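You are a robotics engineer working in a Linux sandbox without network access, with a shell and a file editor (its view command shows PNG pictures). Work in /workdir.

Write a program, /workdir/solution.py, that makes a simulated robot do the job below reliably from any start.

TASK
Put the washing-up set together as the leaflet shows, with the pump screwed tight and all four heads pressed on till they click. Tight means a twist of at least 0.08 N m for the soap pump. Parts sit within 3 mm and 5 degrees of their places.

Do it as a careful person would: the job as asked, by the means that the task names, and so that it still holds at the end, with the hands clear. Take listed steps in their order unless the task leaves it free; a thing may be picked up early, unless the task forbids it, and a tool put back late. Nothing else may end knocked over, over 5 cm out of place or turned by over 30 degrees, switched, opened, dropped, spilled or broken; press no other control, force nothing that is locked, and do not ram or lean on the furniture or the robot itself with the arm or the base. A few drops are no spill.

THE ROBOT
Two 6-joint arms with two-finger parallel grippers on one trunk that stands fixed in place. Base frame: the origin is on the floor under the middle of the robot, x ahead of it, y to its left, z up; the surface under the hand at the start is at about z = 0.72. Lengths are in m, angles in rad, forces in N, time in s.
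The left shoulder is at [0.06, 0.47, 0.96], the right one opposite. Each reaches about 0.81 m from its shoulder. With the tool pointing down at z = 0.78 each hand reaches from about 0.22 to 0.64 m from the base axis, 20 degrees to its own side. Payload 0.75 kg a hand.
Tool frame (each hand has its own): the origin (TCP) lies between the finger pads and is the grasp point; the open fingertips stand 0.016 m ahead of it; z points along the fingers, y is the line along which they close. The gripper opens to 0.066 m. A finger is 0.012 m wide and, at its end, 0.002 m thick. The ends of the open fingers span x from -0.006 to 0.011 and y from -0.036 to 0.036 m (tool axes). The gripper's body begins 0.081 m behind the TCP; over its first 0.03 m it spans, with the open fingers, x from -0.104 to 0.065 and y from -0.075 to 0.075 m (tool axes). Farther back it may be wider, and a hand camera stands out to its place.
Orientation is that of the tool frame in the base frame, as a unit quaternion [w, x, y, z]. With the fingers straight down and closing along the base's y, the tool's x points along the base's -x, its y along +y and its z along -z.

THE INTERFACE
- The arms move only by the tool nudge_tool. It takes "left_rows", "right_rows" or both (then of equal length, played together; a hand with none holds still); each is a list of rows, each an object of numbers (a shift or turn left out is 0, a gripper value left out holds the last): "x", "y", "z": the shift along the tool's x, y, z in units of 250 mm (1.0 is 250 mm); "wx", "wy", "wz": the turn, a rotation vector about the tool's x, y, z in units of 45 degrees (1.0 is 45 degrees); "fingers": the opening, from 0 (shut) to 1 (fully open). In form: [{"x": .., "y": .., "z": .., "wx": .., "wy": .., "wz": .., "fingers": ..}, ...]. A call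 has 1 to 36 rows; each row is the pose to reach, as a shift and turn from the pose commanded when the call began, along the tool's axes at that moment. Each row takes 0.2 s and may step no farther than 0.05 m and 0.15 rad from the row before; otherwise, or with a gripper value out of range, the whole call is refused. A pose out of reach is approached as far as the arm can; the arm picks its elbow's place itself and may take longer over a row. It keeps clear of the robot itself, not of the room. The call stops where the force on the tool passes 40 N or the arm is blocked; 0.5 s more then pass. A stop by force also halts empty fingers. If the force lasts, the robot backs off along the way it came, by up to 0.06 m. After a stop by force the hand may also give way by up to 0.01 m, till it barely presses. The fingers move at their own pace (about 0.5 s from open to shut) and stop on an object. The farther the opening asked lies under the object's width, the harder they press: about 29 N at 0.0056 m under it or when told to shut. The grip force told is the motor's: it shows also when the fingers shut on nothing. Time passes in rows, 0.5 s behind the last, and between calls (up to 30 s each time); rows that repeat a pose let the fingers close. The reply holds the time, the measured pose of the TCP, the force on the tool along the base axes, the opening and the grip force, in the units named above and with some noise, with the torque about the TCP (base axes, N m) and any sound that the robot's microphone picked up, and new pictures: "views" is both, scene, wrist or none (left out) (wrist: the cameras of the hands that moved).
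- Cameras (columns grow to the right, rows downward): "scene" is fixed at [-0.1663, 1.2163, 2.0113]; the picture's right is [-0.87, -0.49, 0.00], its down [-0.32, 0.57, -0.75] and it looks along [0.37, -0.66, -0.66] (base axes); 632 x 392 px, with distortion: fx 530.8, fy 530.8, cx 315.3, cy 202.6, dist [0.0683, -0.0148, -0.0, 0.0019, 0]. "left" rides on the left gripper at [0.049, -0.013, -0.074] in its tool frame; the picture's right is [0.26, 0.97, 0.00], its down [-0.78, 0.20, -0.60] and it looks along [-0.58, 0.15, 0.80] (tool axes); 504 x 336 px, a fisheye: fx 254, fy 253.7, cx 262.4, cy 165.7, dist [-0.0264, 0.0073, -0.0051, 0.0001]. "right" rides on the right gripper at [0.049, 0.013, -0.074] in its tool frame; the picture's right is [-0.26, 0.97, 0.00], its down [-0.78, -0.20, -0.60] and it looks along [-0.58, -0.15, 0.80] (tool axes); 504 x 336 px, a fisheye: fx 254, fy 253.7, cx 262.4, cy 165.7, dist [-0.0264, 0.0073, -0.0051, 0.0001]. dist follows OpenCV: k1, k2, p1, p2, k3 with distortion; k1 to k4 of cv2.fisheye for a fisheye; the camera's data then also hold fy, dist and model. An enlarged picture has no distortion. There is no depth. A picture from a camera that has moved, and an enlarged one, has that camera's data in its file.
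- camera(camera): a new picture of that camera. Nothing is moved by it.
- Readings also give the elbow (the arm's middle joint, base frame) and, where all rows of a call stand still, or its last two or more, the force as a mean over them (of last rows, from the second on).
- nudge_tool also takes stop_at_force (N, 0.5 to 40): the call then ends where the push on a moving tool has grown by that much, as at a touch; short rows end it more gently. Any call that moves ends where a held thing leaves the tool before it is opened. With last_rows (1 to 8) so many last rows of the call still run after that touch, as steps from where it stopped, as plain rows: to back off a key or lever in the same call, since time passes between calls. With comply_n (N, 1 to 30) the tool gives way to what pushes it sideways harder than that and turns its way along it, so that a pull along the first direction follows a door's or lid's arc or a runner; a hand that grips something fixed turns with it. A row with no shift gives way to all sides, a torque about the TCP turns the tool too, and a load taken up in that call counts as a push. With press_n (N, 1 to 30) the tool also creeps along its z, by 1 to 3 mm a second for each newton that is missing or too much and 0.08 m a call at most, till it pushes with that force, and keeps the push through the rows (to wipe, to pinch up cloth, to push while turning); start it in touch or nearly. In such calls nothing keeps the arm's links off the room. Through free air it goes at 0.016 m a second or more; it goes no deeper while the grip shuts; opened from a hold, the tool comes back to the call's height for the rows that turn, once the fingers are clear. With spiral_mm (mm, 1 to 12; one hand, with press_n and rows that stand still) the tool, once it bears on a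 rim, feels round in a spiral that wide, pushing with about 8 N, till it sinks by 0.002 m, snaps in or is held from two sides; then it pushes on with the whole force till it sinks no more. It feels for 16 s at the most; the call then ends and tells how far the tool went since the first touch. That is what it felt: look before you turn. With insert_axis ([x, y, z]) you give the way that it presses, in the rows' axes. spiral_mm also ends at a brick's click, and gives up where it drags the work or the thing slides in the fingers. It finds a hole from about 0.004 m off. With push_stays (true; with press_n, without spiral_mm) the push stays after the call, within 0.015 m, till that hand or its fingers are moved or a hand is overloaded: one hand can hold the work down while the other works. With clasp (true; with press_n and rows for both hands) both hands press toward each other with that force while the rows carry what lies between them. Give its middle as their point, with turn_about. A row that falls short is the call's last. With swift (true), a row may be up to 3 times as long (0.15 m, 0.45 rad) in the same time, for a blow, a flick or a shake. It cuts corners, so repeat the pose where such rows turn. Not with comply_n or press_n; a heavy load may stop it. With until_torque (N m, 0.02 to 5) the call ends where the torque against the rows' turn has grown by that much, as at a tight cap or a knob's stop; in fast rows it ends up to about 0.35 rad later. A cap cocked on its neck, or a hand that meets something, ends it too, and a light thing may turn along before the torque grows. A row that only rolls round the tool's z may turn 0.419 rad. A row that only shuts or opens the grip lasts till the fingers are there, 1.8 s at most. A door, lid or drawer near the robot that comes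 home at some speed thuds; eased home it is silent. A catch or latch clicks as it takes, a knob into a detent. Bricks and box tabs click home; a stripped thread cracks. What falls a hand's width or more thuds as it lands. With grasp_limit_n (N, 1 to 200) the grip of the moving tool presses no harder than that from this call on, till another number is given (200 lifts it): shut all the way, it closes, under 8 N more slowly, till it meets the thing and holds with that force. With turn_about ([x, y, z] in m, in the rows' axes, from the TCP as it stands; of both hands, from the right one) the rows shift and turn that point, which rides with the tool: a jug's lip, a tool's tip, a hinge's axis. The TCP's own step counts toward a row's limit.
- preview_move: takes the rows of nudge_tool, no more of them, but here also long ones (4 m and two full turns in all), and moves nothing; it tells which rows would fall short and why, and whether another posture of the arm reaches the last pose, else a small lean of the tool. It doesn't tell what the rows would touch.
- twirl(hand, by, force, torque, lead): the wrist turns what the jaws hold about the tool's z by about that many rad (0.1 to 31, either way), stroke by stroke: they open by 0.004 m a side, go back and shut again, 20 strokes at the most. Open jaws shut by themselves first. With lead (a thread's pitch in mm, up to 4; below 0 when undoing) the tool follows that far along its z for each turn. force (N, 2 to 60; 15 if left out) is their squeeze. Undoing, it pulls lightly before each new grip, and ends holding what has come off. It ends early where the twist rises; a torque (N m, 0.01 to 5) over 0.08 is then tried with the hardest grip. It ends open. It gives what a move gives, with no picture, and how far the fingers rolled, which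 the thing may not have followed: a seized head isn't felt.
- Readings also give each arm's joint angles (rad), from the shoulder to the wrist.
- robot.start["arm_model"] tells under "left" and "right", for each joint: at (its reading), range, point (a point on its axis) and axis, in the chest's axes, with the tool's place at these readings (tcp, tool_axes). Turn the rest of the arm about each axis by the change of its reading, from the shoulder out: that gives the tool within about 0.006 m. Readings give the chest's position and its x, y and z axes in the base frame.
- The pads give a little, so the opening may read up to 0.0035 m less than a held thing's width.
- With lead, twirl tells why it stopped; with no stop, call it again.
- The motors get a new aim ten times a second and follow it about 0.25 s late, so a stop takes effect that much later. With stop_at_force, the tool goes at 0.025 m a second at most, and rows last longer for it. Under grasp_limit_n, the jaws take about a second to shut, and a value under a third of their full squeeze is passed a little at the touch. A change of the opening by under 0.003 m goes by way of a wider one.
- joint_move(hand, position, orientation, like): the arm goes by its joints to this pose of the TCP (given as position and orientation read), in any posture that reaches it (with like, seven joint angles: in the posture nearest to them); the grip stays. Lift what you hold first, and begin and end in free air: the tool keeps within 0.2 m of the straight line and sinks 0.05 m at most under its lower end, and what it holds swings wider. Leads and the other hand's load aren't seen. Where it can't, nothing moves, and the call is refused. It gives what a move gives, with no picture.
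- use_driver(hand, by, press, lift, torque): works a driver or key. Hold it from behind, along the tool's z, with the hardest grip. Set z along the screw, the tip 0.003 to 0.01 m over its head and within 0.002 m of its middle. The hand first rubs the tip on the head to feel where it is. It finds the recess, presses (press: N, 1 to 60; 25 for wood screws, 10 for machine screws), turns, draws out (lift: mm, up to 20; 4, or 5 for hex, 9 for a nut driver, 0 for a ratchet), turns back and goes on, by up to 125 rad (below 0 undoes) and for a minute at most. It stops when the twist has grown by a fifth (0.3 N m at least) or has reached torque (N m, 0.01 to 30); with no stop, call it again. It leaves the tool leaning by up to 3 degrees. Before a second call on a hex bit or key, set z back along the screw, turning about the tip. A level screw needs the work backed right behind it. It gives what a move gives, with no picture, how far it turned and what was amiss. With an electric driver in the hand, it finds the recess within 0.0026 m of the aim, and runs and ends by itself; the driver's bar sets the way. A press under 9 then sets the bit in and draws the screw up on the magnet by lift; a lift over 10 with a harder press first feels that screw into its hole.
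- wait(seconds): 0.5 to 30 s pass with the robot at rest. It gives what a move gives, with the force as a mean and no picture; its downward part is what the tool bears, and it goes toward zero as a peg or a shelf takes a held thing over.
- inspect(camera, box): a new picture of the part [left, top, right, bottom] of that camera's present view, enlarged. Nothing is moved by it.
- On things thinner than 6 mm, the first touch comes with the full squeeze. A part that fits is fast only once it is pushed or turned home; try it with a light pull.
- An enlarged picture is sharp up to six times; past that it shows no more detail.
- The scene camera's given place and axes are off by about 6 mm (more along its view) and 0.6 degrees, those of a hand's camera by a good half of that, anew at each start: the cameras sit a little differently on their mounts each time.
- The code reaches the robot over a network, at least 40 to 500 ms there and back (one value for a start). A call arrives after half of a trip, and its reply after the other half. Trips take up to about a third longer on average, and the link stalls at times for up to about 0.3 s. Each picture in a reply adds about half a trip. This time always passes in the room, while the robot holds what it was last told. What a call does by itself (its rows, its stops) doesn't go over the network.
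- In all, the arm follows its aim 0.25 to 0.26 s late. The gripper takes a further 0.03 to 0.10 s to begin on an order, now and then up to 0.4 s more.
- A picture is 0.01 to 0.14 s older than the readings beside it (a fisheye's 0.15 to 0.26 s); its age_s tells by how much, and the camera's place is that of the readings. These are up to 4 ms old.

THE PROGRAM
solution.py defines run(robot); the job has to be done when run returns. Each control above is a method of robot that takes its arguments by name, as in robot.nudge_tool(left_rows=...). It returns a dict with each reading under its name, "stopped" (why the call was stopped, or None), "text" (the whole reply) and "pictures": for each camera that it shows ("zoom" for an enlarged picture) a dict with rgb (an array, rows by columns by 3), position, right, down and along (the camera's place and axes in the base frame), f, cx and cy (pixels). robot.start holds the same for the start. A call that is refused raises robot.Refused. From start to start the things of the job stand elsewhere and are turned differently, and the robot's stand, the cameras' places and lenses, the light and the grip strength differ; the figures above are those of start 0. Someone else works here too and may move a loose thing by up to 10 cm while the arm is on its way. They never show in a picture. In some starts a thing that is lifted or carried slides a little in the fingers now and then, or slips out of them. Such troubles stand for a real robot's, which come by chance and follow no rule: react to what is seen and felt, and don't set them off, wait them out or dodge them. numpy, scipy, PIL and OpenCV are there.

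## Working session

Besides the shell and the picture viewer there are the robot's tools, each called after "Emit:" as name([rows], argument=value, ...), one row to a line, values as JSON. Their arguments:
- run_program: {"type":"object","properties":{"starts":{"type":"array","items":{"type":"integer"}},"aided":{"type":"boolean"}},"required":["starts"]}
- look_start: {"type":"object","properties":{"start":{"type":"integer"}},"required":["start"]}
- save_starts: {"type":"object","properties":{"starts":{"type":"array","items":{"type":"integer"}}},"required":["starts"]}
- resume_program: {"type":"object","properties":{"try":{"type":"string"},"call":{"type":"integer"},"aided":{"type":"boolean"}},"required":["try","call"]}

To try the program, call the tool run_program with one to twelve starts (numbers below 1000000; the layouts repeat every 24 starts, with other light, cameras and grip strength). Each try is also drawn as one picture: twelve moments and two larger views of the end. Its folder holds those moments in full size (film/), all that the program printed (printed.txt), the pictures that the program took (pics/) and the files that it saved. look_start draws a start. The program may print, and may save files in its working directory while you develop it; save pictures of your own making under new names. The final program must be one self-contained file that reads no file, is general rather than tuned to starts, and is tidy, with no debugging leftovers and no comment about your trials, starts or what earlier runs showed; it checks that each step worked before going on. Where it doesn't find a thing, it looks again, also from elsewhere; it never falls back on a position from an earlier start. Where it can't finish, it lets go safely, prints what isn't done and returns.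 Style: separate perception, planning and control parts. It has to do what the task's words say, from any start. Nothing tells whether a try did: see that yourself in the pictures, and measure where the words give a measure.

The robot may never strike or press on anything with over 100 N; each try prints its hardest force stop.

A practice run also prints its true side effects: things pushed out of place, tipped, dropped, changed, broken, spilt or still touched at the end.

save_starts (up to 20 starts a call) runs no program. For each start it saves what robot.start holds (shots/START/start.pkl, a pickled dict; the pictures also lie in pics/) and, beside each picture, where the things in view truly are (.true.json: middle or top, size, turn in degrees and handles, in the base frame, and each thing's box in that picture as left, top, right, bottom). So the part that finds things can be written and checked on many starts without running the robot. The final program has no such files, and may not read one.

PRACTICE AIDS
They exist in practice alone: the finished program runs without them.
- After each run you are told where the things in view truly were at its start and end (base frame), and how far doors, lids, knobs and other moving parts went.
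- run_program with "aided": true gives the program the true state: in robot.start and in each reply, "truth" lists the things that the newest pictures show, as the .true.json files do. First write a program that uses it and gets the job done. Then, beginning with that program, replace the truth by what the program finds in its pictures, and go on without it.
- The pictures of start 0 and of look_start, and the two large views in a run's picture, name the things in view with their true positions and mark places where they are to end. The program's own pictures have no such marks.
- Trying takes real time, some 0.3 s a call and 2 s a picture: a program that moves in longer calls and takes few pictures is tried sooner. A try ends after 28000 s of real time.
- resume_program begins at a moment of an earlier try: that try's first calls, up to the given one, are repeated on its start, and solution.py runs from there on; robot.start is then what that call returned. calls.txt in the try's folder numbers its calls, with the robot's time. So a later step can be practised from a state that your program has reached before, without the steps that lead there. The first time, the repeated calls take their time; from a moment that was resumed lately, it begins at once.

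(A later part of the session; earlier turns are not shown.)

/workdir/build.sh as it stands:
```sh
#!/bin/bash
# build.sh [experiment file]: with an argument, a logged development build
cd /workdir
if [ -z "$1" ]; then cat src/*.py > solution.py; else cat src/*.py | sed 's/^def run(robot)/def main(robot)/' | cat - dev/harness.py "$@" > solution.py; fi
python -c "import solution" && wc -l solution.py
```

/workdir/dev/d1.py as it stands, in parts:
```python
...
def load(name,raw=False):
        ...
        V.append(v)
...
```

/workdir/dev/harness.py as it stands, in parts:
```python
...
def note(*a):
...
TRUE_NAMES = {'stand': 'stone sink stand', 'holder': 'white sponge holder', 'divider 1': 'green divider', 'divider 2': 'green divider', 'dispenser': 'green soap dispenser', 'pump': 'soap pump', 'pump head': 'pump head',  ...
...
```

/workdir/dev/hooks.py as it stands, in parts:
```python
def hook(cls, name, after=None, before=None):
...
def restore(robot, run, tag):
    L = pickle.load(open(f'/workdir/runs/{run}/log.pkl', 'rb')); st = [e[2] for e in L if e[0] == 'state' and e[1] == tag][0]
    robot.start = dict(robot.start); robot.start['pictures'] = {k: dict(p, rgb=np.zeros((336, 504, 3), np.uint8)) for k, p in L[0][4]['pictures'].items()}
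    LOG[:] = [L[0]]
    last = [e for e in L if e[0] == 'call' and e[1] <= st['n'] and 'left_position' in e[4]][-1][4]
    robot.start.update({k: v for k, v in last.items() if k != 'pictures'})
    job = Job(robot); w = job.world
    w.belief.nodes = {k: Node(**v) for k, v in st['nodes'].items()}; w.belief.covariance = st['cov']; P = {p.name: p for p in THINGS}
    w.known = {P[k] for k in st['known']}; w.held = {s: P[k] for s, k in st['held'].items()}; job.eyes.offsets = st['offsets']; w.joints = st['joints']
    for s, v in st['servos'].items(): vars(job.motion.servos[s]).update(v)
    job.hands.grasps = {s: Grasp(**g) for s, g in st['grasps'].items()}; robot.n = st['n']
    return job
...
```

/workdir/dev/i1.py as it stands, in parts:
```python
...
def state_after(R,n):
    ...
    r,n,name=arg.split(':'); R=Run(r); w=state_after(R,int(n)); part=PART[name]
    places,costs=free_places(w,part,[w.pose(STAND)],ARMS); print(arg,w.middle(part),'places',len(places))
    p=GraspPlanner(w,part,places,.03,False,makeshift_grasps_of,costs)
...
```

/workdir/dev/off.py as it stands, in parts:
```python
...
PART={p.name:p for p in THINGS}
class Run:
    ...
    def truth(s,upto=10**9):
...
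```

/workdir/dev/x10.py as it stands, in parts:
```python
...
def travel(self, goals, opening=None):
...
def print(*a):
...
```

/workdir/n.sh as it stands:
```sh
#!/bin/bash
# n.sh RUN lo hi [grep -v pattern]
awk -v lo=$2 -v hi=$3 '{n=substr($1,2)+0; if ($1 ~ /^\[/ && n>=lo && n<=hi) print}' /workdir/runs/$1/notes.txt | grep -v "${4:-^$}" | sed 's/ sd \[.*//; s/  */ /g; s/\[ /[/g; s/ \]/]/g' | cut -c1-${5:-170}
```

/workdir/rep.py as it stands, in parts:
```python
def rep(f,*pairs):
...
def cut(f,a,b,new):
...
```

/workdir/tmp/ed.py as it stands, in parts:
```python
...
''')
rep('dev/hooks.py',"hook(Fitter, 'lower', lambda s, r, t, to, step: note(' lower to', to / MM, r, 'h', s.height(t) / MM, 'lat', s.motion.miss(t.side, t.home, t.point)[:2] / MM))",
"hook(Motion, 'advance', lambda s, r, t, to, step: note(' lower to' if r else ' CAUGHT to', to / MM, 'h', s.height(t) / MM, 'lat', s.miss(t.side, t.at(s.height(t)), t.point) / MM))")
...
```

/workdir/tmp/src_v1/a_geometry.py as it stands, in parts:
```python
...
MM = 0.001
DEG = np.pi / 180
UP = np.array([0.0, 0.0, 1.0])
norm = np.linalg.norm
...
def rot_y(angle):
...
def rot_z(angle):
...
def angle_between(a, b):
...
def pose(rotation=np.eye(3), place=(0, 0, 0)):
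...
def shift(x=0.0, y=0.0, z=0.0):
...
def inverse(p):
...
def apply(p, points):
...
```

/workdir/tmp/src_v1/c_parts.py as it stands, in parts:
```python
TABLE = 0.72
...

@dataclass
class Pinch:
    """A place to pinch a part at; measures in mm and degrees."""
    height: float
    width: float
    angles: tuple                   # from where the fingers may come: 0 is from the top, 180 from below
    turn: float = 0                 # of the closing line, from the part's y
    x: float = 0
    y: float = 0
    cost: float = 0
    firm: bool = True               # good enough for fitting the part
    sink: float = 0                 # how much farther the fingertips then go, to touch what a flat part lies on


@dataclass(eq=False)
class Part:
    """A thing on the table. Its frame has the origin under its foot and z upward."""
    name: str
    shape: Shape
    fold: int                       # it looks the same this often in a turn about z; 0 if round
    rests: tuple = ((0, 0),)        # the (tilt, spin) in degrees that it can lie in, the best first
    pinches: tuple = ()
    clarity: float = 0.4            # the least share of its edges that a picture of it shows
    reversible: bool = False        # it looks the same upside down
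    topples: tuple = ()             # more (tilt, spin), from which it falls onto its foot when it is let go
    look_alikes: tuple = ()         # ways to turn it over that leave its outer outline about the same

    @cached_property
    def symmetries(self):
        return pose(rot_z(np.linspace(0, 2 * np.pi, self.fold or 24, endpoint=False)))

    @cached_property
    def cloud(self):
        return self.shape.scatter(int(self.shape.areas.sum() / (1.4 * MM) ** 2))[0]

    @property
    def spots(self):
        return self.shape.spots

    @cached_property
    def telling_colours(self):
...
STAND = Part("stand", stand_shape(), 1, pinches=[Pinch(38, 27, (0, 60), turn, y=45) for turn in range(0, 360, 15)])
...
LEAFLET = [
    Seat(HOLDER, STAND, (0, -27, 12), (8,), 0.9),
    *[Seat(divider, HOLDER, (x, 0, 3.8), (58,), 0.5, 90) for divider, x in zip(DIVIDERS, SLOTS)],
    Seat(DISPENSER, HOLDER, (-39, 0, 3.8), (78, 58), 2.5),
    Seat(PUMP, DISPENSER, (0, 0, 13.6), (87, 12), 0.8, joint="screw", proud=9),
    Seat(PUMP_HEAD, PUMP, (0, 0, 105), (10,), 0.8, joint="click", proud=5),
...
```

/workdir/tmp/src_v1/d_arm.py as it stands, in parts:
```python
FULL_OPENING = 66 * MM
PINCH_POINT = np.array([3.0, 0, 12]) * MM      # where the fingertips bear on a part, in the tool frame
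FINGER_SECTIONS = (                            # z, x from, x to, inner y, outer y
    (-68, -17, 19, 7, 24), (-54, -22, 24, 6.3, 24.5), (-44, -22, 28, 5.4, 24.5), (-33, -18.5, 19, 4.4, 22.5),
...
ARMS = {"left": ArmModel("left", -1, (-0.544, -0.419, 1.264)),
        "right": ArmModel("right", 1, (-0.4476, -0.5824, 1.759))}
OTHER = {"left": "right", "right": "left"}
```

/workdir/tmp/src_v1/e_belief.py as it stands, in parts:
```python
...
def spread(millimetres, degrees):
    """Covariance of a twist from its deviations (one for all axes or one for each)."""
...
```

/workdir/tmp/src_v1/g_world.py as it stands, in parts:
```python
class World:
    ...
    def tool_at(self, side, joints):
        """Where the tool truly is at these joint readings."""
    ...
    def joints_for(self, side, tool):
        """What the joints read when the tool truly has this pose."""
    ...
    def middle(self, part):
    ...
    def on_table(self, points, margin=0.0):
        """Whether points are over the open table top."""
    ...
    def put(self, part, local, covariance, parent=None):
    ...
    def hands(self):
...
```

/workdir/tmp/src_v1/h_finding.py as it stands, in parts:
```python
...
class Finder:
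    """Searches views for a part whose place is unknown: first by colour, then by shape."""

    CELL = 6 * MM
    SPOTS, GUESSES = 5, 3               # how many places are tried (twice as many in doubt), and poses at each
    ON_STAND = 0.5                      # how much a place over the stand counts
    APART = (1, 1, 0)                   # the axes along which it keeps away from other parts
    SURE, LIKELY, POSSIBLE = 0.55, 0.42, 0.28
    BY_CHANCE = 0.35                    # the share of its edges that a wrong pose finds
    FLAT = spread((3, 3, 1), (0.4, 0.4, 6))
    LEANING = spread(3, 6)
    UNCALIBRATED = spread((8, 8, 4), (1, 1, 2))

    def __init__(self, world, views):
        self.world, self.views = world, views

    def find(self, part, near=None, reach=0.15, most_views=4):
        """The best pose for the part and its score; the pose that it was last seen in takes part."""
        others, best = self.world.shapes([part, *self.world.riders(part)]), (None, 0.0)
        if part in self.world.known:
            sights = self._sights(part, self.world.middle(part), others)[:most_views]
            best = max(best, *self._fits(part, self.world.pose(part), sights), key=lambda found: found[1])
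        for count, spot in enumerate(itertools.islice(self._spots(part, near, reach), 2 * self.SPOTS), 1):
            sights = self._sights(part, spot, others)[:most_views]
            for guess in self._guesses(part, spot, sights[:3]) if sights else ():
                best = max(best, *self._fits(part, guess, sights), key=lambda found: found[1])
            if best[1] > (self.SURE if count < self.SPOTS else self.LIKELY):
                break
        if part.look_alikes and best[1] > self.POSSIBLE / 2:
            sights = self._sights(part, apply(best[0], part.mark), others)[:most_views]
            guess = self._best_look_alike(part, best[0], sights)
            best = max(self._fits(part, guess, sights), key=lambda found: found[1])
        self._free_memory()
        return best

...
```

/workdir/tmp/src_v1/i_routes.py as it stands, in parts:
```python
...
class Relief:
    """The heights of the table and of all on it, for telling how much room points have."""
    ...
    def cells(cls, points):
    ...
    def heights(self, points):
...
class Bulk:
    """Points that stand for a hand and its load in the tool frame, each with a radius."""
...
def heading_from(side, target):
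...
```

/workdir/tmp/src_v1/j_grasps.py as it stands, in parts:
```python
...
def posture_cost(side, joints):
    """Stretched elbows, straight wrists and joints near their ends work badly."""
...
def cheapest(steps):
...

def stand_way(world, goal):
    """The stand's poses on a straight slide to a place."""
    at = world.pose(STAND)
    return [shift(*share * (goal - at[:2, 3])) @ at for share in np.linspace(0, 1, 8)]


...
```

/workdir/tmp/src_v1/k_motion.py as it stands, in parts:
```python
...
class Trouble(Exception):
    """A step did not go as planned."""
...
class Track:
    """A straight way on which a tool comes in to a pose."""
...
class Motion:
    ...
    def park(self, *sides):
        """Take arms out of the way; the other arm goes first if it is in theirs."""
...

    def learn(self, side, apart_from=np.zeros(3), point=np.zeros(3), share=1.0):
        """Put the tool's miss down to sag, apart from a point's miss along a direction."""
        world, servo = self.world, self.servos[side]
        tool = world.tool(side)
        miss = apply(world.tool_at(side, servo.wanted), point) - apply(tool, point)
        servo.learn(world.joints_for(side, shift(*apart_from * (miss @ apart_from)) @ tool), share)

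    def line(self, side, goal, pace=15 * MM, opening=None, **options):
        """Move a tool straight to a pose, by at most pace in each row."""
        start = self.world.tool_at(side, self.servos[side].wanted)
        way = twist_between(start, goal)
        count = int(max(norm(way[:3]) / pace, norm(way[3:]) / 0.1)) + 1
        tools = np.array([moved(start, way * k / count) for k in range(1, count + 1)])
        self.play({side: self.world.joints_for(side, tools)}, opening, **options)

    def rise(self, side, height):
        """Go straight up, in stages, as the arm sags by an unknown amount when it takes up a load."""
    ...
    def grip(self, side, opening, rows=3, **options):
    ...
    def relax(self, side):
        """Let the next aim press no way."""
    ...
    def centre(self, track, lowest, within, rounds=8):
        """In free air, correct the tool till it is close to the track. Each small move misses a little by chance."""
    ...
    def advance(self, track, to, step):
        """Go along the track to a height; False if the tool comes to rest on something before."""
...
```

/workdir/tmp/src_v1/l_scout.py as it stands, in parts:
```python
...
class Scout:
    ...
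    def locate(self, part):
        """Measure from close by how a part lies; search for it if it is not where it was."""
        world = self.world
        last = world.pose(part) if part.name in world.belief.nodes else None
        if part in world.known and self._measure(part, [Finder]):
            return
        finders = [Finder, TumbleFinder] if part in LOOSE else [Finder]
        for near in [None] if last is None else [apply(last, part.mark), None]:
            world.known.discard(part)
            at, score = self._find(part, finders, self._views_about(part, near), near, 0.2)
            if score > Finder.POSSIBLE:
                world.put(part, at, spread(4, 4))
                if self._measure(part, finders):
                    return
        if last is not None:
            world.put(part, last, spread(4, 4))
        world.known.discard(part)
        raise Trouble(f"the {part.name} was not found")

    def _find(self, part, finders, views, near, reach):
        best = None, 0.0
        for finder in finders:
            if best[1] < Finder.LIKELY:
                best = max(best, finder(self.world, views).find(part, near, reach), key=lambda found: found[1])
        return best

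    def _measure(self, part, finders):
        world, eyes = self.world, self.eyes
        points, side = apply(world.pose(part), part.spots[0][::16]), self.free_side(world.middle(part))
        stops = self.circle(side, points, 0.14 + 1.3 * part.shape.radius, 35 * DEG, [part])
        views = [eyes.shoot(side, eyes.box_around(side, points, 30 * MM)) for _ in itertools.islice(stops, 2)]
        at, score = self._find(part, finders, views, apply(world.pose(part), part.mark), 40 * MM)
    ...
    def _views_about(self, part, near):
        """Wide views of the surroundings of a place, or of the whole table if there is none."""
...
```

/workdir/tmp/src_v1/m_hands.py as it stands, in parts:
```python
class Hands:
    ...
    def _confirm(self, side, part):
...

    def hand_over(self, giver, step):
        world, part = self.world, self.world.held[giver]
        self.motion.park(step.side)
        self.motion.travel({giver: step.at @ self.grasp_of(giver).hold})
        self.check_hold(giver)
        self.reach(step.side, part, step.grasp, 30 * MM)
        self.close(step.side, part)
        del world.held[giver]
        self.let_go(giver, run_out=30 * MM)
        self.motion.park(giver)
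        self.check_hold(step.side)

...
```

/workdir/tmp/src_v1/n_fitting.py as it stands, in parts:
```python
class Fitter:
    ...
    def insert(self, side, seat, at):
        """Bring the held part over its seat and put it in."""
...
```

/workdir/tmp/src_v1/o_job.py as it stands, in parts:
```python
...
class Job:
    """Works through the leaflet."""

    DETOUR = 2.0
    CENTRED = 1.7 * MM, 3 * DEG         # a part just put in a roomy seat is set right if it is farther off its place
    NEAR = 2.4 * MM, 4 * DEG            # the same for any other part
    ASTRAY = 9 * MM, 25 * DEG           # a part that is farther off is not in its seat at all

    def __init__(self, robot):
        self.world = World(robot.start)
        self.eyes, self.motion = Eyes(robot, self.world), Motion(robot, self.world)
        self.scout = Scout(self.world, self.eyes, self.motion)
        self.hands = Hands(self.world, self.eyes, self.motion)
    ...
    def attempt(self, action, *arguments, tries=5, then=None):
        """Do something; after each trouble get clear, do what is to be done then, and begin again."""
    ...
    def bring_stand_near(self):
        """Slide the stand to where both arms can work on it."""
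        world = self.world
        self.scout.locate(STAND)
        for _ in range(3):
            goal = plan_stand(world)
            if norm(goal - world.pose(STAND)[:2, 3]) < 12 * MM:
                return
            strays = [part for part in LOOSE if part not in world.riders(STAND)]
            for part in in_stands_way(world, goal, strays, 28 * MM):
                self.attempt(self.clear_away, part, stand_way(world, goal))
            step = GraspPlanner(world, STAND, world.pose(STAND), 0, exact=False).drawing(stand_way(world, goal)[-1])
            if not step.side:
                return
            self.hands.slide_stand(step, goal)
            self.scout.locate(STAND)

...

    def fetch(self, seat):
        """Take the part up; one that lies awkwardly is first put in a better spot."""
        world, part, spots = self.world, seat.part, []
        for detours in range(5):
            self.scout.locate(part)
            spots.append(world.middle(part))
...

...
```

View /workdir/tmp/a.png

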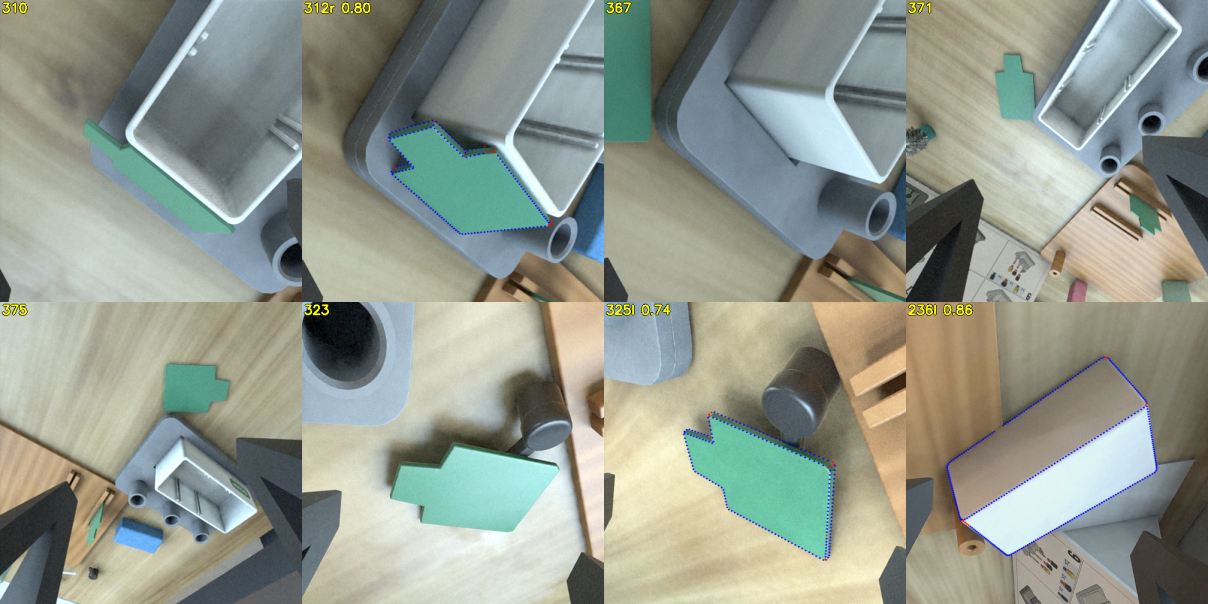

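```bash
cd /workdir && cat > tmp/e1.py <<'EOF'
import sys; sys.path.insert(0,'/workdir')
from rep import *
rep('d','''FINGER_SECTIONS = (  ''','''FINGERTIP = np.array([3.0, 0, 16]) * MM
FINGER_SECTIONS = (  ''')
rep('j','''def stand_way(world, goal):''','''@dataclass
class Drag:
    """A planned stroke of the shut fingertips that draws a part over the table."""
    cost: float
    side: str
    touch: np.ndarray       # the tool's pose when it bears on the part
    way: np.ndarray


def drag_ways(world, relief, part):
    """The level ways that are open to a part, and how awkward the place at the end of each is."""
    ways = 0.07 * rot_z(np.arange(0, 360, 15) * DEG)[:, 0]
    points = apply(world.pose(part), part.spots[0]) + 4 * MM * UP
    swept = points + ways[:, None, None] * np.linspace(0, 1, 8)[:, None, None]
    buried = (relief.heights(swept) > swept[..., 2]).sum(axis=2)
    scraping, ends = buried.max(axis=1) - buried[:, 0], swept[:, -1]
    distances = np.min([norm((ends.mean(axis=1) - arm.shoulder)[:, :2], axis=1) for arm in ARMS.values()], axis=0)
    room = relief.room(ends * [1, 1, 0] + UP * points[:, 2].min(), beside_only=True).min(axis=1).clip(0)
    costs = 15 * np.abs(distances - 0.42) - 40 * room + 0.3 * scraping
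    good = (scraping < 12) & world.on_table(ends.mean(axis=1), 0.05)
    return ways[good], costs[good]


def plan_drag(world, part):
    """How best to draw a part by its top to where it can be gripped."""
    relief, whole, at = Relief(world, [part]), Relief(world), world.pose(part)
    ways, way_costs = drag_ways(world, relief, part)
    points, drags = apply(at, part.spots[0]), []
    tops = points[(part.spots[1] @ at[2, :3] > 0.7) & (whole.heights(points) < points[:, 2] + 3 * MM)]
    off_middle = norm((tops - world.middle(part))[:, :2], axis=1)
    for k, side, pitch in itertools.product(np.argsort(off_middle)[:60:3], ARMS, np.arange(10, 80, 15) * DEG):
        facing = rot_z(heading_from(side, tops[k])) @ rot_y(np.pi - pitch)
        touch, bulk = pose(facing, tops[k]) @ shift(*-FINGERTIP), Bulk(side, 0)
        if len(ways) and bulk.room(whole, shift(z=10 * MM) @ touch) > 0:
            tools = pose(place=ways[:, None] * np.linspace(0, 1, 5)[:, None] + 10 * MM * UP) @ touch
            costs = (way_costs + 60 * off_middle[k] + 0.3 * posture_cost(side, world.joints_for(side, tools)).max(axis=1)
                     + np.where(bulk.room(relief, tools).min(axis=1) > 4 * MM, 0, np.inf))
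            drags.append(Drag(costs.min(), side, touch, ways[costs.argmin()]))
    return cheapest(drags)


def stand_way(world, goal):''')
rep('m','''    def hand_over(self, giver, step):''','''    def drag(self, part, drag):
        """Bear on a part with the shut fingertips and draw it along, bearing on it anew after each stretch."""
        world, motion, side = self.world, self.motion, drag.side
        hold = inverse(world.pose(part)) @ drag.touch
        motion.park(OTHER[side])
        motion.travel({side: shift(z=40 * MM) @ drag.touch}, FULL_OPENING)
        self._confirm(side, part)
        motion.grip(side, 0)
        track = Track(side, world.pose(part) @ hold, UP, FINGERTIP)
        if motion.advance(track, 15 * MM, 12 * MM):
            motion.centre(track, 12 * MM, 2 * MM, 3)
            world.put(part, shift(*drag.way / 2) @ world.pose(part), spread(4, 4))
            for stretch in [shift(*drag.way / 4)] * 4:
                motion.advance(track, -25 * MM, 3 * MM)
                motion.line(side, stretch @ motion.wanted(side), 5 * MM)
                track.home = stretch @ track.home
        motion.relax(side)
        motion.rise(side, 50 * MM)

    def hand_over(self, giver, step):''')
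rep('k','''    def learn(self, side, apart_from''','''    def wanted(self, side):
        """The pose that a tool was last sent to."""
        return self.world.tool_at(side, self.servos[side].wanted)

    def learn(self, side, apart_from''','''        world, servo = self.world, self.servos[side]
        tool = world.tool(side)
        miss = apply(world.tool_at(side, servo.wanted), point) - apply(tool, point)
        servo.learn(world.joints_for(side, shift(*apart_from * (miss @ apart_from)) @ tool), share)''',
'''        excused = apart_from * (self.miss(side, self.wanted(side), point) @ apart_from)
        self.servos[side].learn(self.world.joints_for(side, shift(*excused) @ self.world.tool(side)), share)''',
'''        start = self.world.tool_at(side, self.servos[side].wanted)
''','''        start = self.wanted(side)
''')
rep('o','''            if not step.side:
                raise Trouble(f"the {part.name} cannot be gripped where it lies")
''','''            if not step.side:
                self.dislodge(part)
                raise Trouble(f"the {part.name} could not be gripped where it lay")
''','''    def fetch(self, seat):''','''    def dislodge(self, part):
        drag = plan_drag(self.world, part)
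        if drag.side:
            self.hands.drag(part, drag)

    def fetch(self, seat):''',
'CENTRED = 1.7 * MM','CENTRED = 1.4 * MM')
cut('l','''        for near in [None] if last is None''','''    def _find(self''','''        for near in [None] if last is None else [apply(last, part.mark), None]:
            world.known.discard(part)
            for at in self._candidates(part, finders, self._views_about(part, near), near):
                world.put(part, at, spread(4, 4))
                if self._measure(part, finders):
                    return
                world.known.discard(part)
        if last is not None:
            world.put(part, last, spread(4, 4))
        world.known.discard(part)
        raise Trouble(f"the {part.name} was not found")

    def _candidates(self, part, finders, views, near):
        """Poses that are worth a closer look, the likely ones first."""
        doubtful = []
        for finder in finders:
            at, score = finder(self.world, views).find(part, near, 0.2)
            if score > Finder.LIKELY:
                yield at
            elif score > Finder.FAINT:
                doubtful.append((at, score))
        yield from (at for at, _ in sorted(doubtful, key=lambda found: -found[1]))

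''')
rep('h','SURE, LIKELY, POSSIBLE = 0.55, 0.42, 0.28','SURE, LIKELY, POSSIBLE, FAINT = 0.55, 0.42, 0.28, 0.16','best[1] > self.POSSIBLE / 2','best[1] > self.FAINT')
rep('dev/i1.py','[w.pose(STAND)],ARMS)','[w.pose(STAND)],ARMS,())')
EOF
python tmp/e1.py && ./build.sh && cat > dev/j1.py <<'EOF'
# plan drags offline: RUN:n:part
import sys; sys.path.insert(0,'/workdir/dev')
from i1 import *
ims=[]
for arg in sys.argv[1:]:
    r,n,name=arg.split(':'); R=Run(r); w=state_after(R,int(n)); part=PART[name]
    if part not in w.known: print(arg,'unknown'); continue
    t=time.time(); d=plan_drag(w,part); ways,c=drag_ways(w,Relief(w,[part]),part)
    print(arg,w.middle(part),len(ways),'ways',d.cost,d.side,f'{time.time()-t:.1f}s')
    h=Relief(w).layers[...,0]; im=cv2.cvtColor((np.clip((h-TABLE)/.08,0,1)**.5*255).astype('uint8'),cv2.COLOR_GRAY2BGR)
    if d.side:
        p=apply(d.touch,FINGERTIP); print(p,d.way,angle_between(d.touch[:3,2],-UP)/DEG,w.joints_for(d.side,d.touch))
        cv2.arrowedLine(im,tuple(map(int,Relief.cells(p)[::-1])),tuple(map(int,Relief.cells(p+d.way)[::-1])),(0,0,255))
    c=Relief.cells(w.middle(part)); ims.append(cv2.resize(im[c[0]-90:c[0]+90,c[1]-90:c[1]+90][::-1,::-1],None,fx=1.5,fy=1.5))
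cv2.imwrite('/workdir/tmp/a.png',np.hstack(ims))
EOF
grep -H "FAILED" runs/036*/notes.txt | cut -c6-120; python dev/j1.py "040_start89:325:divider 1" "040_start95:420:divider 1" "040_start87:236:holder"
```

```text
3026 solution.py
036_start34/notes.txt:[1094] FAILED teal head the teal head cannot be gripped where it lies
036_start35/notes.txt:[630] FAILED dispenser the dispenser is not where it was
036_start35/notes.txt:[1107] FAILED orange handle the orange handle was not found
036_start40/notes.txt:[813] FAILED pump head an arm has no free way to where it should go
036_start40/notes.txt:[953] FAILED pink block the pink block cannot be gripped where it lies
036_start48/notes.txt:[295] FAILED divider 2 the divider 2 cannot be gripped where it lies
036_start50/notes.txt:[341] FAILED divider 2 the divider 2 cannot be gripped where it lies
036_start53/notes.txt:[1499] FAILED pump head there is no good grip for the pump head
040_start89:325:divider 1 [0.51 0.05 0.73] 11 ways 1.788553280002927 left 0.9s
[0.51 0.05 0.73] [ 0.   -0.07  0.  ] 25.000000000000004 [ 0.76  0.94  1.21 -0.06  0.58  0.06]
040_start95:420:divider 1 [0.39 0.11 0.73] 7 ways 1.8966422594648 right 0.4s
[0.39 0.11 0.73] [ 0.06 -0.03  0.  ] 25.000000000000004 [ 1.09  1.14  0.78 -0.05  0.77 -0.02]
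040_start87:236:holder [0.72 0.25 0.76] 11 ways 3.6637806337982672 left 0.9s
[0.72 0.25 0.79] [-0.04  0.06  0.  ] 40.000000000000014 [ 0.34  1.01  0.96 -0.06  0.5  -0.  ]
```

View /workdir/tmp/a.png

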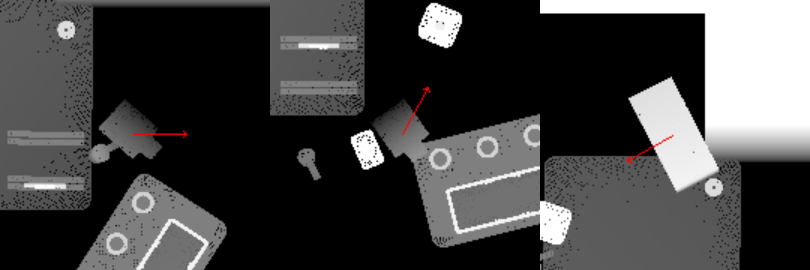

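```bash
cd /workdir && tail -22 dev/harness.py | cut -c1-200; cat dev/x8.py | cut -c1-200; for r in "040_start89 320 345" "040_start95 385 420" "040_start87 230 250" "036_start34 1000 1100" "036_start40 880 960" "036_start48 200 300" "036_start50 250 345"; do echo $r: $(./n.sh $r | grep "STATE\|cannot" | cut -c1-14 | head -4); done
```

```text
    e.update(pose=fit.pose, q=fit.quality, after=b.pose(name), cam2=view.pose, joints=dict(self.world.joints), info=fit.information, twist=fit.twist); LOG.append(('fit', e))
    note('  see', e['side'][0], name, 'q', fit.quality, 'sur', fit.surprise, 'd', tw(twist_between(e['guess'], fit.pose)), 'sd', tw(np.sqrt(np.diag(e['cov']))).round(1))
    return fit
Eyes.follow = follow
TRUE_NAMES = {'stand': 'stone sink stand', 'holder': 'white sponge holder', 'divider 1': 'green divider', 'divider 2': 'green divider', 'dispenser': 'green soap dispenser', 'pump': 'soap pump', 'pump 
def true_entry(part, truth=None):
    l = sorted((truth or REC.truth).get(TRUE_NAMES[part.name], []), key=lambda t: t['centre'][0])
    return (l[-1] if part.name == 'divider 2' else l[0]) if l else None
def true_upright(part):
    t = true_entry(part)
    if 'board' in part.name: return shift(*t['centre'][:2], TABLE)
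    P = pose(rot_z(t['yaw'] * DEG), t['centre']) @ shift(*-part.shape.middle)
    if part is STAND: P[2, 3] = TABLE
    return P
def run(robot):
    global REC
    REC = Recorder(robot)
    try: main(REC)
    except Exception: note(traceback.format_exc()); print(traceback.format_exc()[-200:])
    finally:
        pickle.dump(LOG, open('log.pkl', 'wb')); open('notes.txt', 'w').write('\n'.join(NOTES) + '\n')
        print('calls', REC.n, 'real', round(time.time() - T0), 'in calls', round(REC.spent), 'cpu', round(time.process_time()), 'MB', __import__('resource').getrusage(0).ru_maxrss // 1024)
def main(robot):
    job = Job(robot); w, m = job.world, job.motion
    for side, yaw, place in (('right', 0.9, (0.36, 0.0, 0.93)), ('left', -0.9, (0.33, 0.05, 0.93))):
        arm = ARMS[side]; sv = m.servos[side]
        m.park(OTHER[side])
        T = pose(rot_z(yaw) @ rot_y(np.pi), place); tr = Track(side, T, UP, np.array([0, 0, 0.08]))
        m.travel({side: T})
        for gain, rev, keep, rows in ((1, 6, 0, 1), (.5, 6, 0, 1), (.25, 6, 0, 1), (.5, 2, 0, 1), (.5, 1, 0, 1), (.25, 2, 0, 1), (.5, 2, 1, 1), (.5, 6, 1, 1), (.5, 2, 0, 3)):
            E = []
            for rep in range(4):
                sv.REVERSAL_GAIN = 6
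                m.line(side, tr.at(0.03)); m.learn(side); m.advance(tr, 0.004, 0.012)
                sv.REVERSAL_GAIN = rev
                for k in range(7):
                    goal = shift(*m.miss(side, T, tr.point)) @ w.tool(side) if keep else T
                    m.play({side: [w.joints_for(side, goal)] * rows})
                    old = sv.sag; m.learn(side); sv.sag = old + gain * (sv.sag - old)
                    E.append(m.miss(side, T, tr.point) / MM)
            E = np.array(E); r = norm(E[:, :2], axis=1)
            note('RES', side, gain, rev, keep, rows, 'rms', np.sqrt((r ** 2).mean()), 'p<1', (r < 1).mean(), 'z', E[:, 2].mean(), E[:, 2].std(), r.reshape(4, 7).min(1))
040_start89 320 345: [325] TROUBLE [326] STATE st [334] TROUBLE [335] STATE st
040_start95 385 420: [390] TROUBLE [391] STATE st [400] TROUBLE [401] STATE st
040_start87 230 250: [236] TROUBLE [237] STATE st [245] TROUBLE [246] STATE st
036_start34 1000 1100: [1000] STATE s [1055] TROUBLE [1056] STATE s [1064] TROUBLE
036_start40 880 960: [886] STATE st [903] TROUBLE [904] STATE st [913] TROUBLE
036_start48 200 300: [206] STATE di [234] STATE st [250] TROUBLE [251] STATE st
036_start50 250 345: [274] STATE st [291] TROUBLE [292] STATE st [301] TROUBLE
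```

```bash
cd /workdir && python - <<'EOF'
from rep import *
rep('dev/hooks.py',"if e[0] == 'state' and e[1] == tag][0]","if e[0] == 'state' and tag in (e[1], e[2]['n'])][0]")
open('dev/hooks.py','a').write("""hook(Hands, 'drag', lambda s, r, part, d: note('DRAGGED', [(t['centre'], t.get('tilt')) for t in REC.truth.get(TRUE_NAMES[part.name], [])]), lambda s, part, d: note('DRAG', part.name, d.side, d.cost, d.way / MM, angle_between(d.touch[:3, 2], -UP) / DEG, [(t['centre'], t.get('tilt')) for t in REC.truth.get(TRUE_NAMES[part.name], [])]))
""")
open('dev/x11.py','w').write('''# continue from a saved state (chosen by the hands' places) and fit one part
CASES = [('040_start89', 326, 'divider 1'), ('040_start95', 391, 'divider 1'), ('040_start87', 237, 'holder'), ('036_start48', 251, 'divider 2'), ('036_start50', 292, 'divider 2'), ('036_start40', 904, 'pink block'), ('036_start34', 1056, 'teal head')]
def main(robot):
    def off(case):
        e = [e for e in pickle.load(open(f'/workdir/runs/{case[0]}/log.pkl', 'rb')) if e[0] == 'call' and e[1] <= case[1] and 'time_s' in e[4]][-1]
        return abs(e[4]['time_s'] - robot.start['time_s'])
    run, n, name = min(CASES, key=off); print(run, n, name)
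    job = restore(robot, run, n); seat = next(s for s in LEAFLET if s.part.name == name)
    job.attempt(job.fit, seat, tries=6, then=job.check_stand)
''')
EOF
./build.sh dev/hooks.py dev/x11.py
```

```text
3164 solution.py
```

Emit:
resume_program(try="040_start89", call=326, aided=true)

```text
start 89: the program ran to its end; ended at 756 s after 79 calls; force stops 0; side effects: st divider1 is still touched; picture: runs/041_start89/film.png
truly, at the start (base frame, m): stone sink stand middle [0.52, -0.062, 0.748], turned -26.0 degrees; white sponge holder middle [0.357, 0.167, 0.751], turned 110.0 degrees; green divider middle [0.442, 0.175, 0.768], turned -90.0 degrees; green divider middle [0.502, 0.175, 0.768], turned -90.0 degrees; green soap dispenser middle [0.376, 0.322, 0.77], turned -161.0 degrees; pink sponge block middle [0.75, 0.31, 0.734], turned 179.0 degrees; blue scouring block middle [0.363, 0.406, 0.762], turned -94.0 degrees; teal tipped brush handle middle [0.645, -0.435, 0.784], turned -90.0 degrees; orange tipped brush handle middle [0.645, -0.275, 0.784], turned -90.0 degrees; purple tipped brush handle middle [0.645, -0.355, 0.784], turned -90.0 degrees; soap pump middle [0.635, 0.38, 0.743], turned -47.0 degrees; pump head middle [0.492, 0.095, 0.729], turned 26.0 degrees; teal bottle brush head middle [0.597, -0.528, 0.755], turned 139.0 degrees; orange pot brush head middle [0.448, -0.598, 0.745], turned 164.0 degrees; purple sponge head middle [0.464, -0.162, 0.739], turned -13.0 degrees; walnut drying board middle [0.55, -0.355, 0.737], turned -90.0 degrees
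truly, at the end (base frame, m): stone sink stand middle [0.342, 0.041, 0.748], turned -32.0 degrees; white sponge holder middle [0.327, 0.019, 0.763], turned -33.0 degrees; green divider middle [0.442, 0.175, 0.768], turned -90.0 degrees; green divider middle [0.382, -0.407, 1.093], turned 100.0 degrees; green soap dispenser middle [0.376, 0.322, 0.77], turned -161.0 degrees; pink sponge block middle [0.75, 0.31, 0.734], turned 179.0 degrees; blue scouring block middle [0.363, 0.406, 0.762], turned -94.0 degrees; teal tipped brush handle middle [0.645, -0.435, 0.784], turned -90.0 degrees; orange tipped brush handle middle [0.645, -0.275, 0.784], turned -90.0 degrees; purple tipped brush handle middle [0.645, -0.355, 0.784], turned -90.0 degrees; soap pump middle [0.52, 0.291, 0.745], turned -120.0 degrees; pump head middle [0.493, 0.089, 0.729], turned 42.0 degrees; teal bottle brush head middle [0.597, -0.528, 0.755], turned 139.0 degrees; orange pot brush head middle [0.448, -0.598, 0.745], turned 164.0 degrees; purple sponge head middle [0.464, -0.162, 0.739], turned -13.0 degrees; walnut drying board middle [0.55, -0.355, 0.737], turned -90.0 degrees
040_start89 326 divider 1
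Trouble: the divider 1 could not be gripped where it lay.
Trouble: there is no place to put the divider 1.
Trouble: there is no place to put the divider 1.
Trouble: there is no place to put the divider 1.
Trouble: there is no place to put the divider 1.
Trouble: there is no place to put the divider 1.
^^^^^^^^^^^^^^^^^^^^^^^^^^^^^^
  File "solution.py", line 2918, in move_aside
    raise Trouble(f"there is no place to put the {part.name}")
<run_path>.Trouble: there is no place to put the divider 1

calls 405 real 442 in calls 101 cpu 31 MB 262
```

Emit:
resume_program(try="040_start87", call=237, aided=true)

```text
start 87: the program ran to its end; ended at 747 s after 199 calls; force stops 0; side effects: none; picture: runs/042_start87/film.png
truly, at the start (base frame, m): stone sink stand middle [0.532, 0.007, 0.748], turned -94.0 degrees; white sponge holder middle [0.749, 0.304, 0.756], turned 31.0 degrees; green divider middle [0.443, 0.225, 0.768], turned -90.0 degrees; green divider middle [0.502, 0.225, 0.768], turned -90.0 degrees; green soap dispenser middle [0.601, 0.418, 0.779], turned -109.0 degrees; pink sponge block middle [0.296, 0.213, 0.762], turned 84.0 degrees; blue scouring block middle [0.448, 0.362, 0.771], turned 12.0 degrees; teal tipped brush handle middle [0.645, -0.385, 0.784], turned -90.0 degrees; orange tipped brush handle middle [0.645, -0.225, 0.784], turned -90.0 degrees; purple tipped brush handle middle [0.645, -0.305, 0.784], turned -90.0 degrees; soap pump middle [0.541, 0.466, 0.736], turned -158.0 degrees; pump head middle [0.409, 0.047, 0.73], turned -3.0 degrees; teal bottle brush head middle [0.347, -0.072, 0.755], turned -73.0 degrees; orange pot brush head middle [0.57, -0.339, 0.754], turned 90.0 degrees; purple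 sponge head middle [0.427, -0.334, 0.762], turned -158.0 degrees; walnut drying board middle [0.55, -0.305, 0.737], turned -90.0 degrees
truly, at the end (base frame, m): stone sink stand middle [0.31, 0.003, 0.748], turned -88.0 degrees; white sponge holder middle [0.653, 0.293, 0.759], turned 10.0 degrees; green divider middle [0.442, 0.225, 0.768], turned -90.0 degrees; green divider middle [0.502, 0.225, 0.768], turned -90.0 degrees; green soap dispenser middle [0.601, 0.418, 0.779], turned -109.0 degrees; pink sponge block middle [0.296, 0.213, 0.762], turned 84.0 degrees; blue scouring block middle [0.448, 0.362, 0.771], turned 12.0 degrees; teal tipped brush handle middle [0.645, -0.385, 0.784], turned -90.0 degrees; orange tipped brush handle middle [0.645, -0.225, 0.784], turned -90.0 degrees; purple tipped brush handle middle [0.645, -0.305, 0.784], turned -90.0 degrees; soap pump middle [0.541, 0.466, 0.736], turned -158.0 degrees; pump head middle [0.445, 0.449, 0.73], turned 61.0 degrees; teal bottle brush head middle [0.344, -0.171, 0.755], turned -90.0 degrees; orange pot brush head middle [0.57, -0.339, 0.754], turned 90.0 degrees; purple sponge head middle [0.427, -0.334, 0.762], turned -158.0 degrees; beech drying board middle [0.55, 0.295, 0.749], turned -90.0 degrees
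040_start87 237 holder
Trouble: the holder could not be gripped where it lay.
Trouble: the holder could not be gripped where it lay.
Trouble: the holder could not be gripped where it lay.
Trouble: the holder could not be gripped where it lay.
Trouble: the holder could not be gripped where it lay.
Trouble: the holder could not be gripped where it lay.
^^^^^^^^^^^^^^^
  File "solution.py", line 2913, in move_aside
    raise Trouble(f"the {part.name} could not be gripped where it lay")
<run_path>.Trouble: the holder could not be gripped where it lay

calls 436 real 650 in calls 276 cpu 91 MB 260
```

```bash
cd /workdir; ./n.sh 041_start89 330 380 "view\|STATE\|FIND stand" 140 | head -48; ./n.sh 042_start87 230 440 "see\|line\|view\|lower\|grip \|CAUGHT\|PLAN\|STATE\|FIND stand\|TROUBLE" 130
```

```text
[330] FIND divider 1 2 0.29 [538 81 727] tilt 89 yaw -42 true-err [4. -2. -2.] tilt 90 yaw 139.0
[330] see l divider 1 q 0.82 sur 1.18 d [0.99 0.63 -1.06 0.39 -0.22 0.28]
[330] PLAN divider 1 exact none
[330] PLAN divider 1 aside none
[330] PLAN divider 1 aside none
[330] DRAG divider 1 left 2.18 [18.12 -67.61 0.] 25.0 [([0.442, 0.175, 0.768], 4), ([0.513, 0.059, 0.729], 90)]
[332] see l divider 1 q 0.76 sur 31.38 d [2.03 -1.47 2.2 -0.17 -0.48 -0.04]
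[333] grip left 0.0 -> 0.0 21.8
[334] line l miss [0.4 0.54 0.89] [0. -0.2 0.] z 769.62 F [-8.7, 7.6, 3.4]
[335] line l miss [-0.03 0.2 -1.] [-0.2 0.1 0.] z 761.78 F [-0.9, 1.3, 3.2]
[335] lower to 15.0 h 16.0 lat [-0.03 0.18 0.]
[336] line l miss [0.23 0.39 -0.22] [-0.1 0.1 -0.1] z 759.0 F [0.0, -0.3, 4.5]
[337] line l miss [0.7 0.92 -0.32] [0.1 0. 0.6] z 756.31 F [-1.0, 0.3, 4.8]
[338] line l miss [0.42 0.02 0.43] [0.1 -0.3 -0.3] z 752.9 F [-8.1, 7.3, 4.3]
[339] line l miss [-0.34 0.69 -0.91] [0. -0. 0.] z 750.8 F [-8.2, 9.0, 5.3]
[340] line l miss [-1.5 1.24 -2.56] [0.3 0.4 0.1] z 749.93 F [4.2, -3.9, 4.9]
[341] line l miss [-0.38 1.02 -4.53] [0.2 0.4 -0.1] z 749.4 F [-4.9, 2.8, 6.2]
[341] CAUGHT to -25.0 h 3.65 lat [-0.4 1.03 0.]
[342] line l miss [-1. -4.68 -0.55] [-0.4 -0.5 -0.2] z 745.44 F [-9.3, 9.0, 5.4]
[343] line l miss [-1.81 -3.25 -2.67] [-0.4 -0.1 -0.3] z 745.11 F [-10.0, 9.5, 5.8]
[344] line l miss [0.23 -0.6 -1.37] [-0.1 -0.3 0.] z 741.31 F [-2.1, 3.7, 4.6]
[345] line l miss [-0.27 0.8 -3.06] [0.2 -0.1 -0.1] z 741.35 F [-3.1, 4.6, 8.4]
[346] line l miss [-1.44 2.04 -5.41] [0.4 0.6 0.4] z 741.17 F [0.8, -0.3, 8.9]
[346] CAUGHT to -25.0 h -4.57 lat [-1.47 2.08 0.]
[347] line l miss [-2.73 -3.18 -5.68] [0.1 0.2 -0.2] z 741.42 F [-10.4, 11.3, 8.6]
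[348] line l miss [-1.3 -2.92 -3.03] [-0.1 0. -0.5] z 741.52 F [11.5, -11.4, -4.8]
[349] line l miss [-1.7 -1.1 -5.11] [0.1 0.3 0.] z 741.08 F [-8.4, 9.3, 6.6]
[349] CAUGHT to -25.0 h -4.68 lat [-1.71 -1.1 0.]
[350] line l miss [-1.34 -0.07 -5.36] [0. -0.1 -0.1] z 741.34 F [-10.9, 13.1, 9.8]
[351] line l miss [4.36 4.68 -3.74] [-0.4 -0.3 0.6] z 742.11 F [3.9, -3.9, -0.3]
[352] line l miss [3.92 4.49 -5.58] [0.4 -0.1 0.2] z 741.42 F [11.8, -13.1, -2.2]
[352] CAUGHT to -25.0 h -4.35 lat [3.93 4.52 0.]
[353] line l miss [-7.12 -5.45 -5.59] [0.4 0.1 -0.3] z 741.42 F [-12.3, 13.9, 10.1]
[354] line l miss [-1.41 -7.35 6.23] [-0.8 -0.8 -0.4] z 760.23 F [16.7, -16.5, -6.4]
[355] line l miss [-0.81 -0.45 -2.05] [-0.1 0.1 -0.3] z 793.47 F [14.7, -15.2, -5.0]
[355] DRAGGED [([0.442, 0.175, 0.768], 4), ([0.542, 0.002, 0.721], 90)]
[355] TROUBLE the divider 1 could not be gripped where it lay
[360] see l stand q 0.78 sur 0.13 d [-0.26 -0.17 0.16 -0. 0.01 0.02]
[364] FIND divider 1 2 0.41 [571 20 721] tilt 90 yaw -47 true-err [6. -4. 0.] tilt 90 yaw 134.0
[364] see l divider 1 q 0.76 sur 1.28 d [-0.04 -1.17 -1.16 -0.5 -0.03 -0.22]
[364] PLAN divider 1 exact none
[364] PLAN divider 1 aside none
[364] PLAN divider 1 aside 6.1 r p[0 7 29] a60 t30
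[367] see r divider 1 q 0.79 sur 1.52 d [-0.54 0.72 0.58 0.4 -0.19 0.28]
[368] line r miss [0.9 -0.24 1.63] [0.2 -0.1 -0.] z 753.36 F [-10.9, -10.6, 4.0]
[368] lower to 17.19 h 16.03 lat [1.32 0.16 0.62]
[369] line r miss [0.28 -0.4 -1.01] [-0.1 0.3 0.1] z 743.7 F [-12.6, -11.2, 4.5]
[370] line r miss [0.32 0.39 0.42] [-0.2 -0.1 0.1] z 739.66 F [-12.7, -12.2, 4.7]
[241] FIND holder 2 0.53 [710 277 758] tilt 91 yaw -153 true-err [5. -4. 2.] tilt 92 yaw 27.0
[241] DRAG holder left 3.51 [-49.5 49.5 0.] 40.0 [([0.719, 0.253, 0.756], 92)]
[273] DRAGGED [([0.719, 0.251, 0.756], 92)]
[282] FIND holder 2 0.44 [711 274 757] tilt 91 yaw 26 true-err [6. -5. 1.] tilt 92 yaw 26.0
[282] DRAG holder left 4.06 [-35. 60.62 0.] 40.0 [([0.719, 0.251, 0.756], 92)]
[304] DRAGGED [([0.699, 0.298, 0.758], 92)]
[313] FIND holder 2 0.49 [697 323 760] tilt 91 yaw 17 true-err [7. -4. 1.] tilt 92 yaw 17.0
[313] DRAG holder left 3.63 [-35. 60.62 0.] 25.0 [([0.699, 0.298, 0.758], 92)]
[337] DRAGGED [([0.677, 0.342, 0.759], 90)]
[346] FIND holder 2 0.44 [677 367 759] tilt 89 yaw 13 true-err [7. -5. 0.] tilt 90 yaw 13.0
[346] DRAG holder left 1.46 [-49.5 -49.5 0.] 25.0 [([0.677, 0.342, 0.759], 90)]
[370] DRAGGED [([0.64, 0.303, 0.759], 90)]
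[379] FIND holder 2 0.49 [641 327 759] tilt 88 yaw 11 true-err [7. -6. 1.] tilt 90 yaw 11.0
[379] DRAG holder left 1.86 [-60.62 35. 0.] 25.0 [([0.64, 0.303, 0.759], 90)]
[403] DRAGGED [([0.592, 0.327, 0.759], 90)]
[412] FIND holder 2 0.47 [595 354 759] tilt 89 yaw 9 true-err [8. -3. 0.] tilt 90 yaw 9.0
[412] DRAG holder left 1.81 [60.62 -35. 0.] 25.0 [([0.592, 0.327, 0.759], 90)]
[436] DRAGGED [([0.653, 0.293, 0.759], 90)]
[436] Traceback (most recent call last):
```

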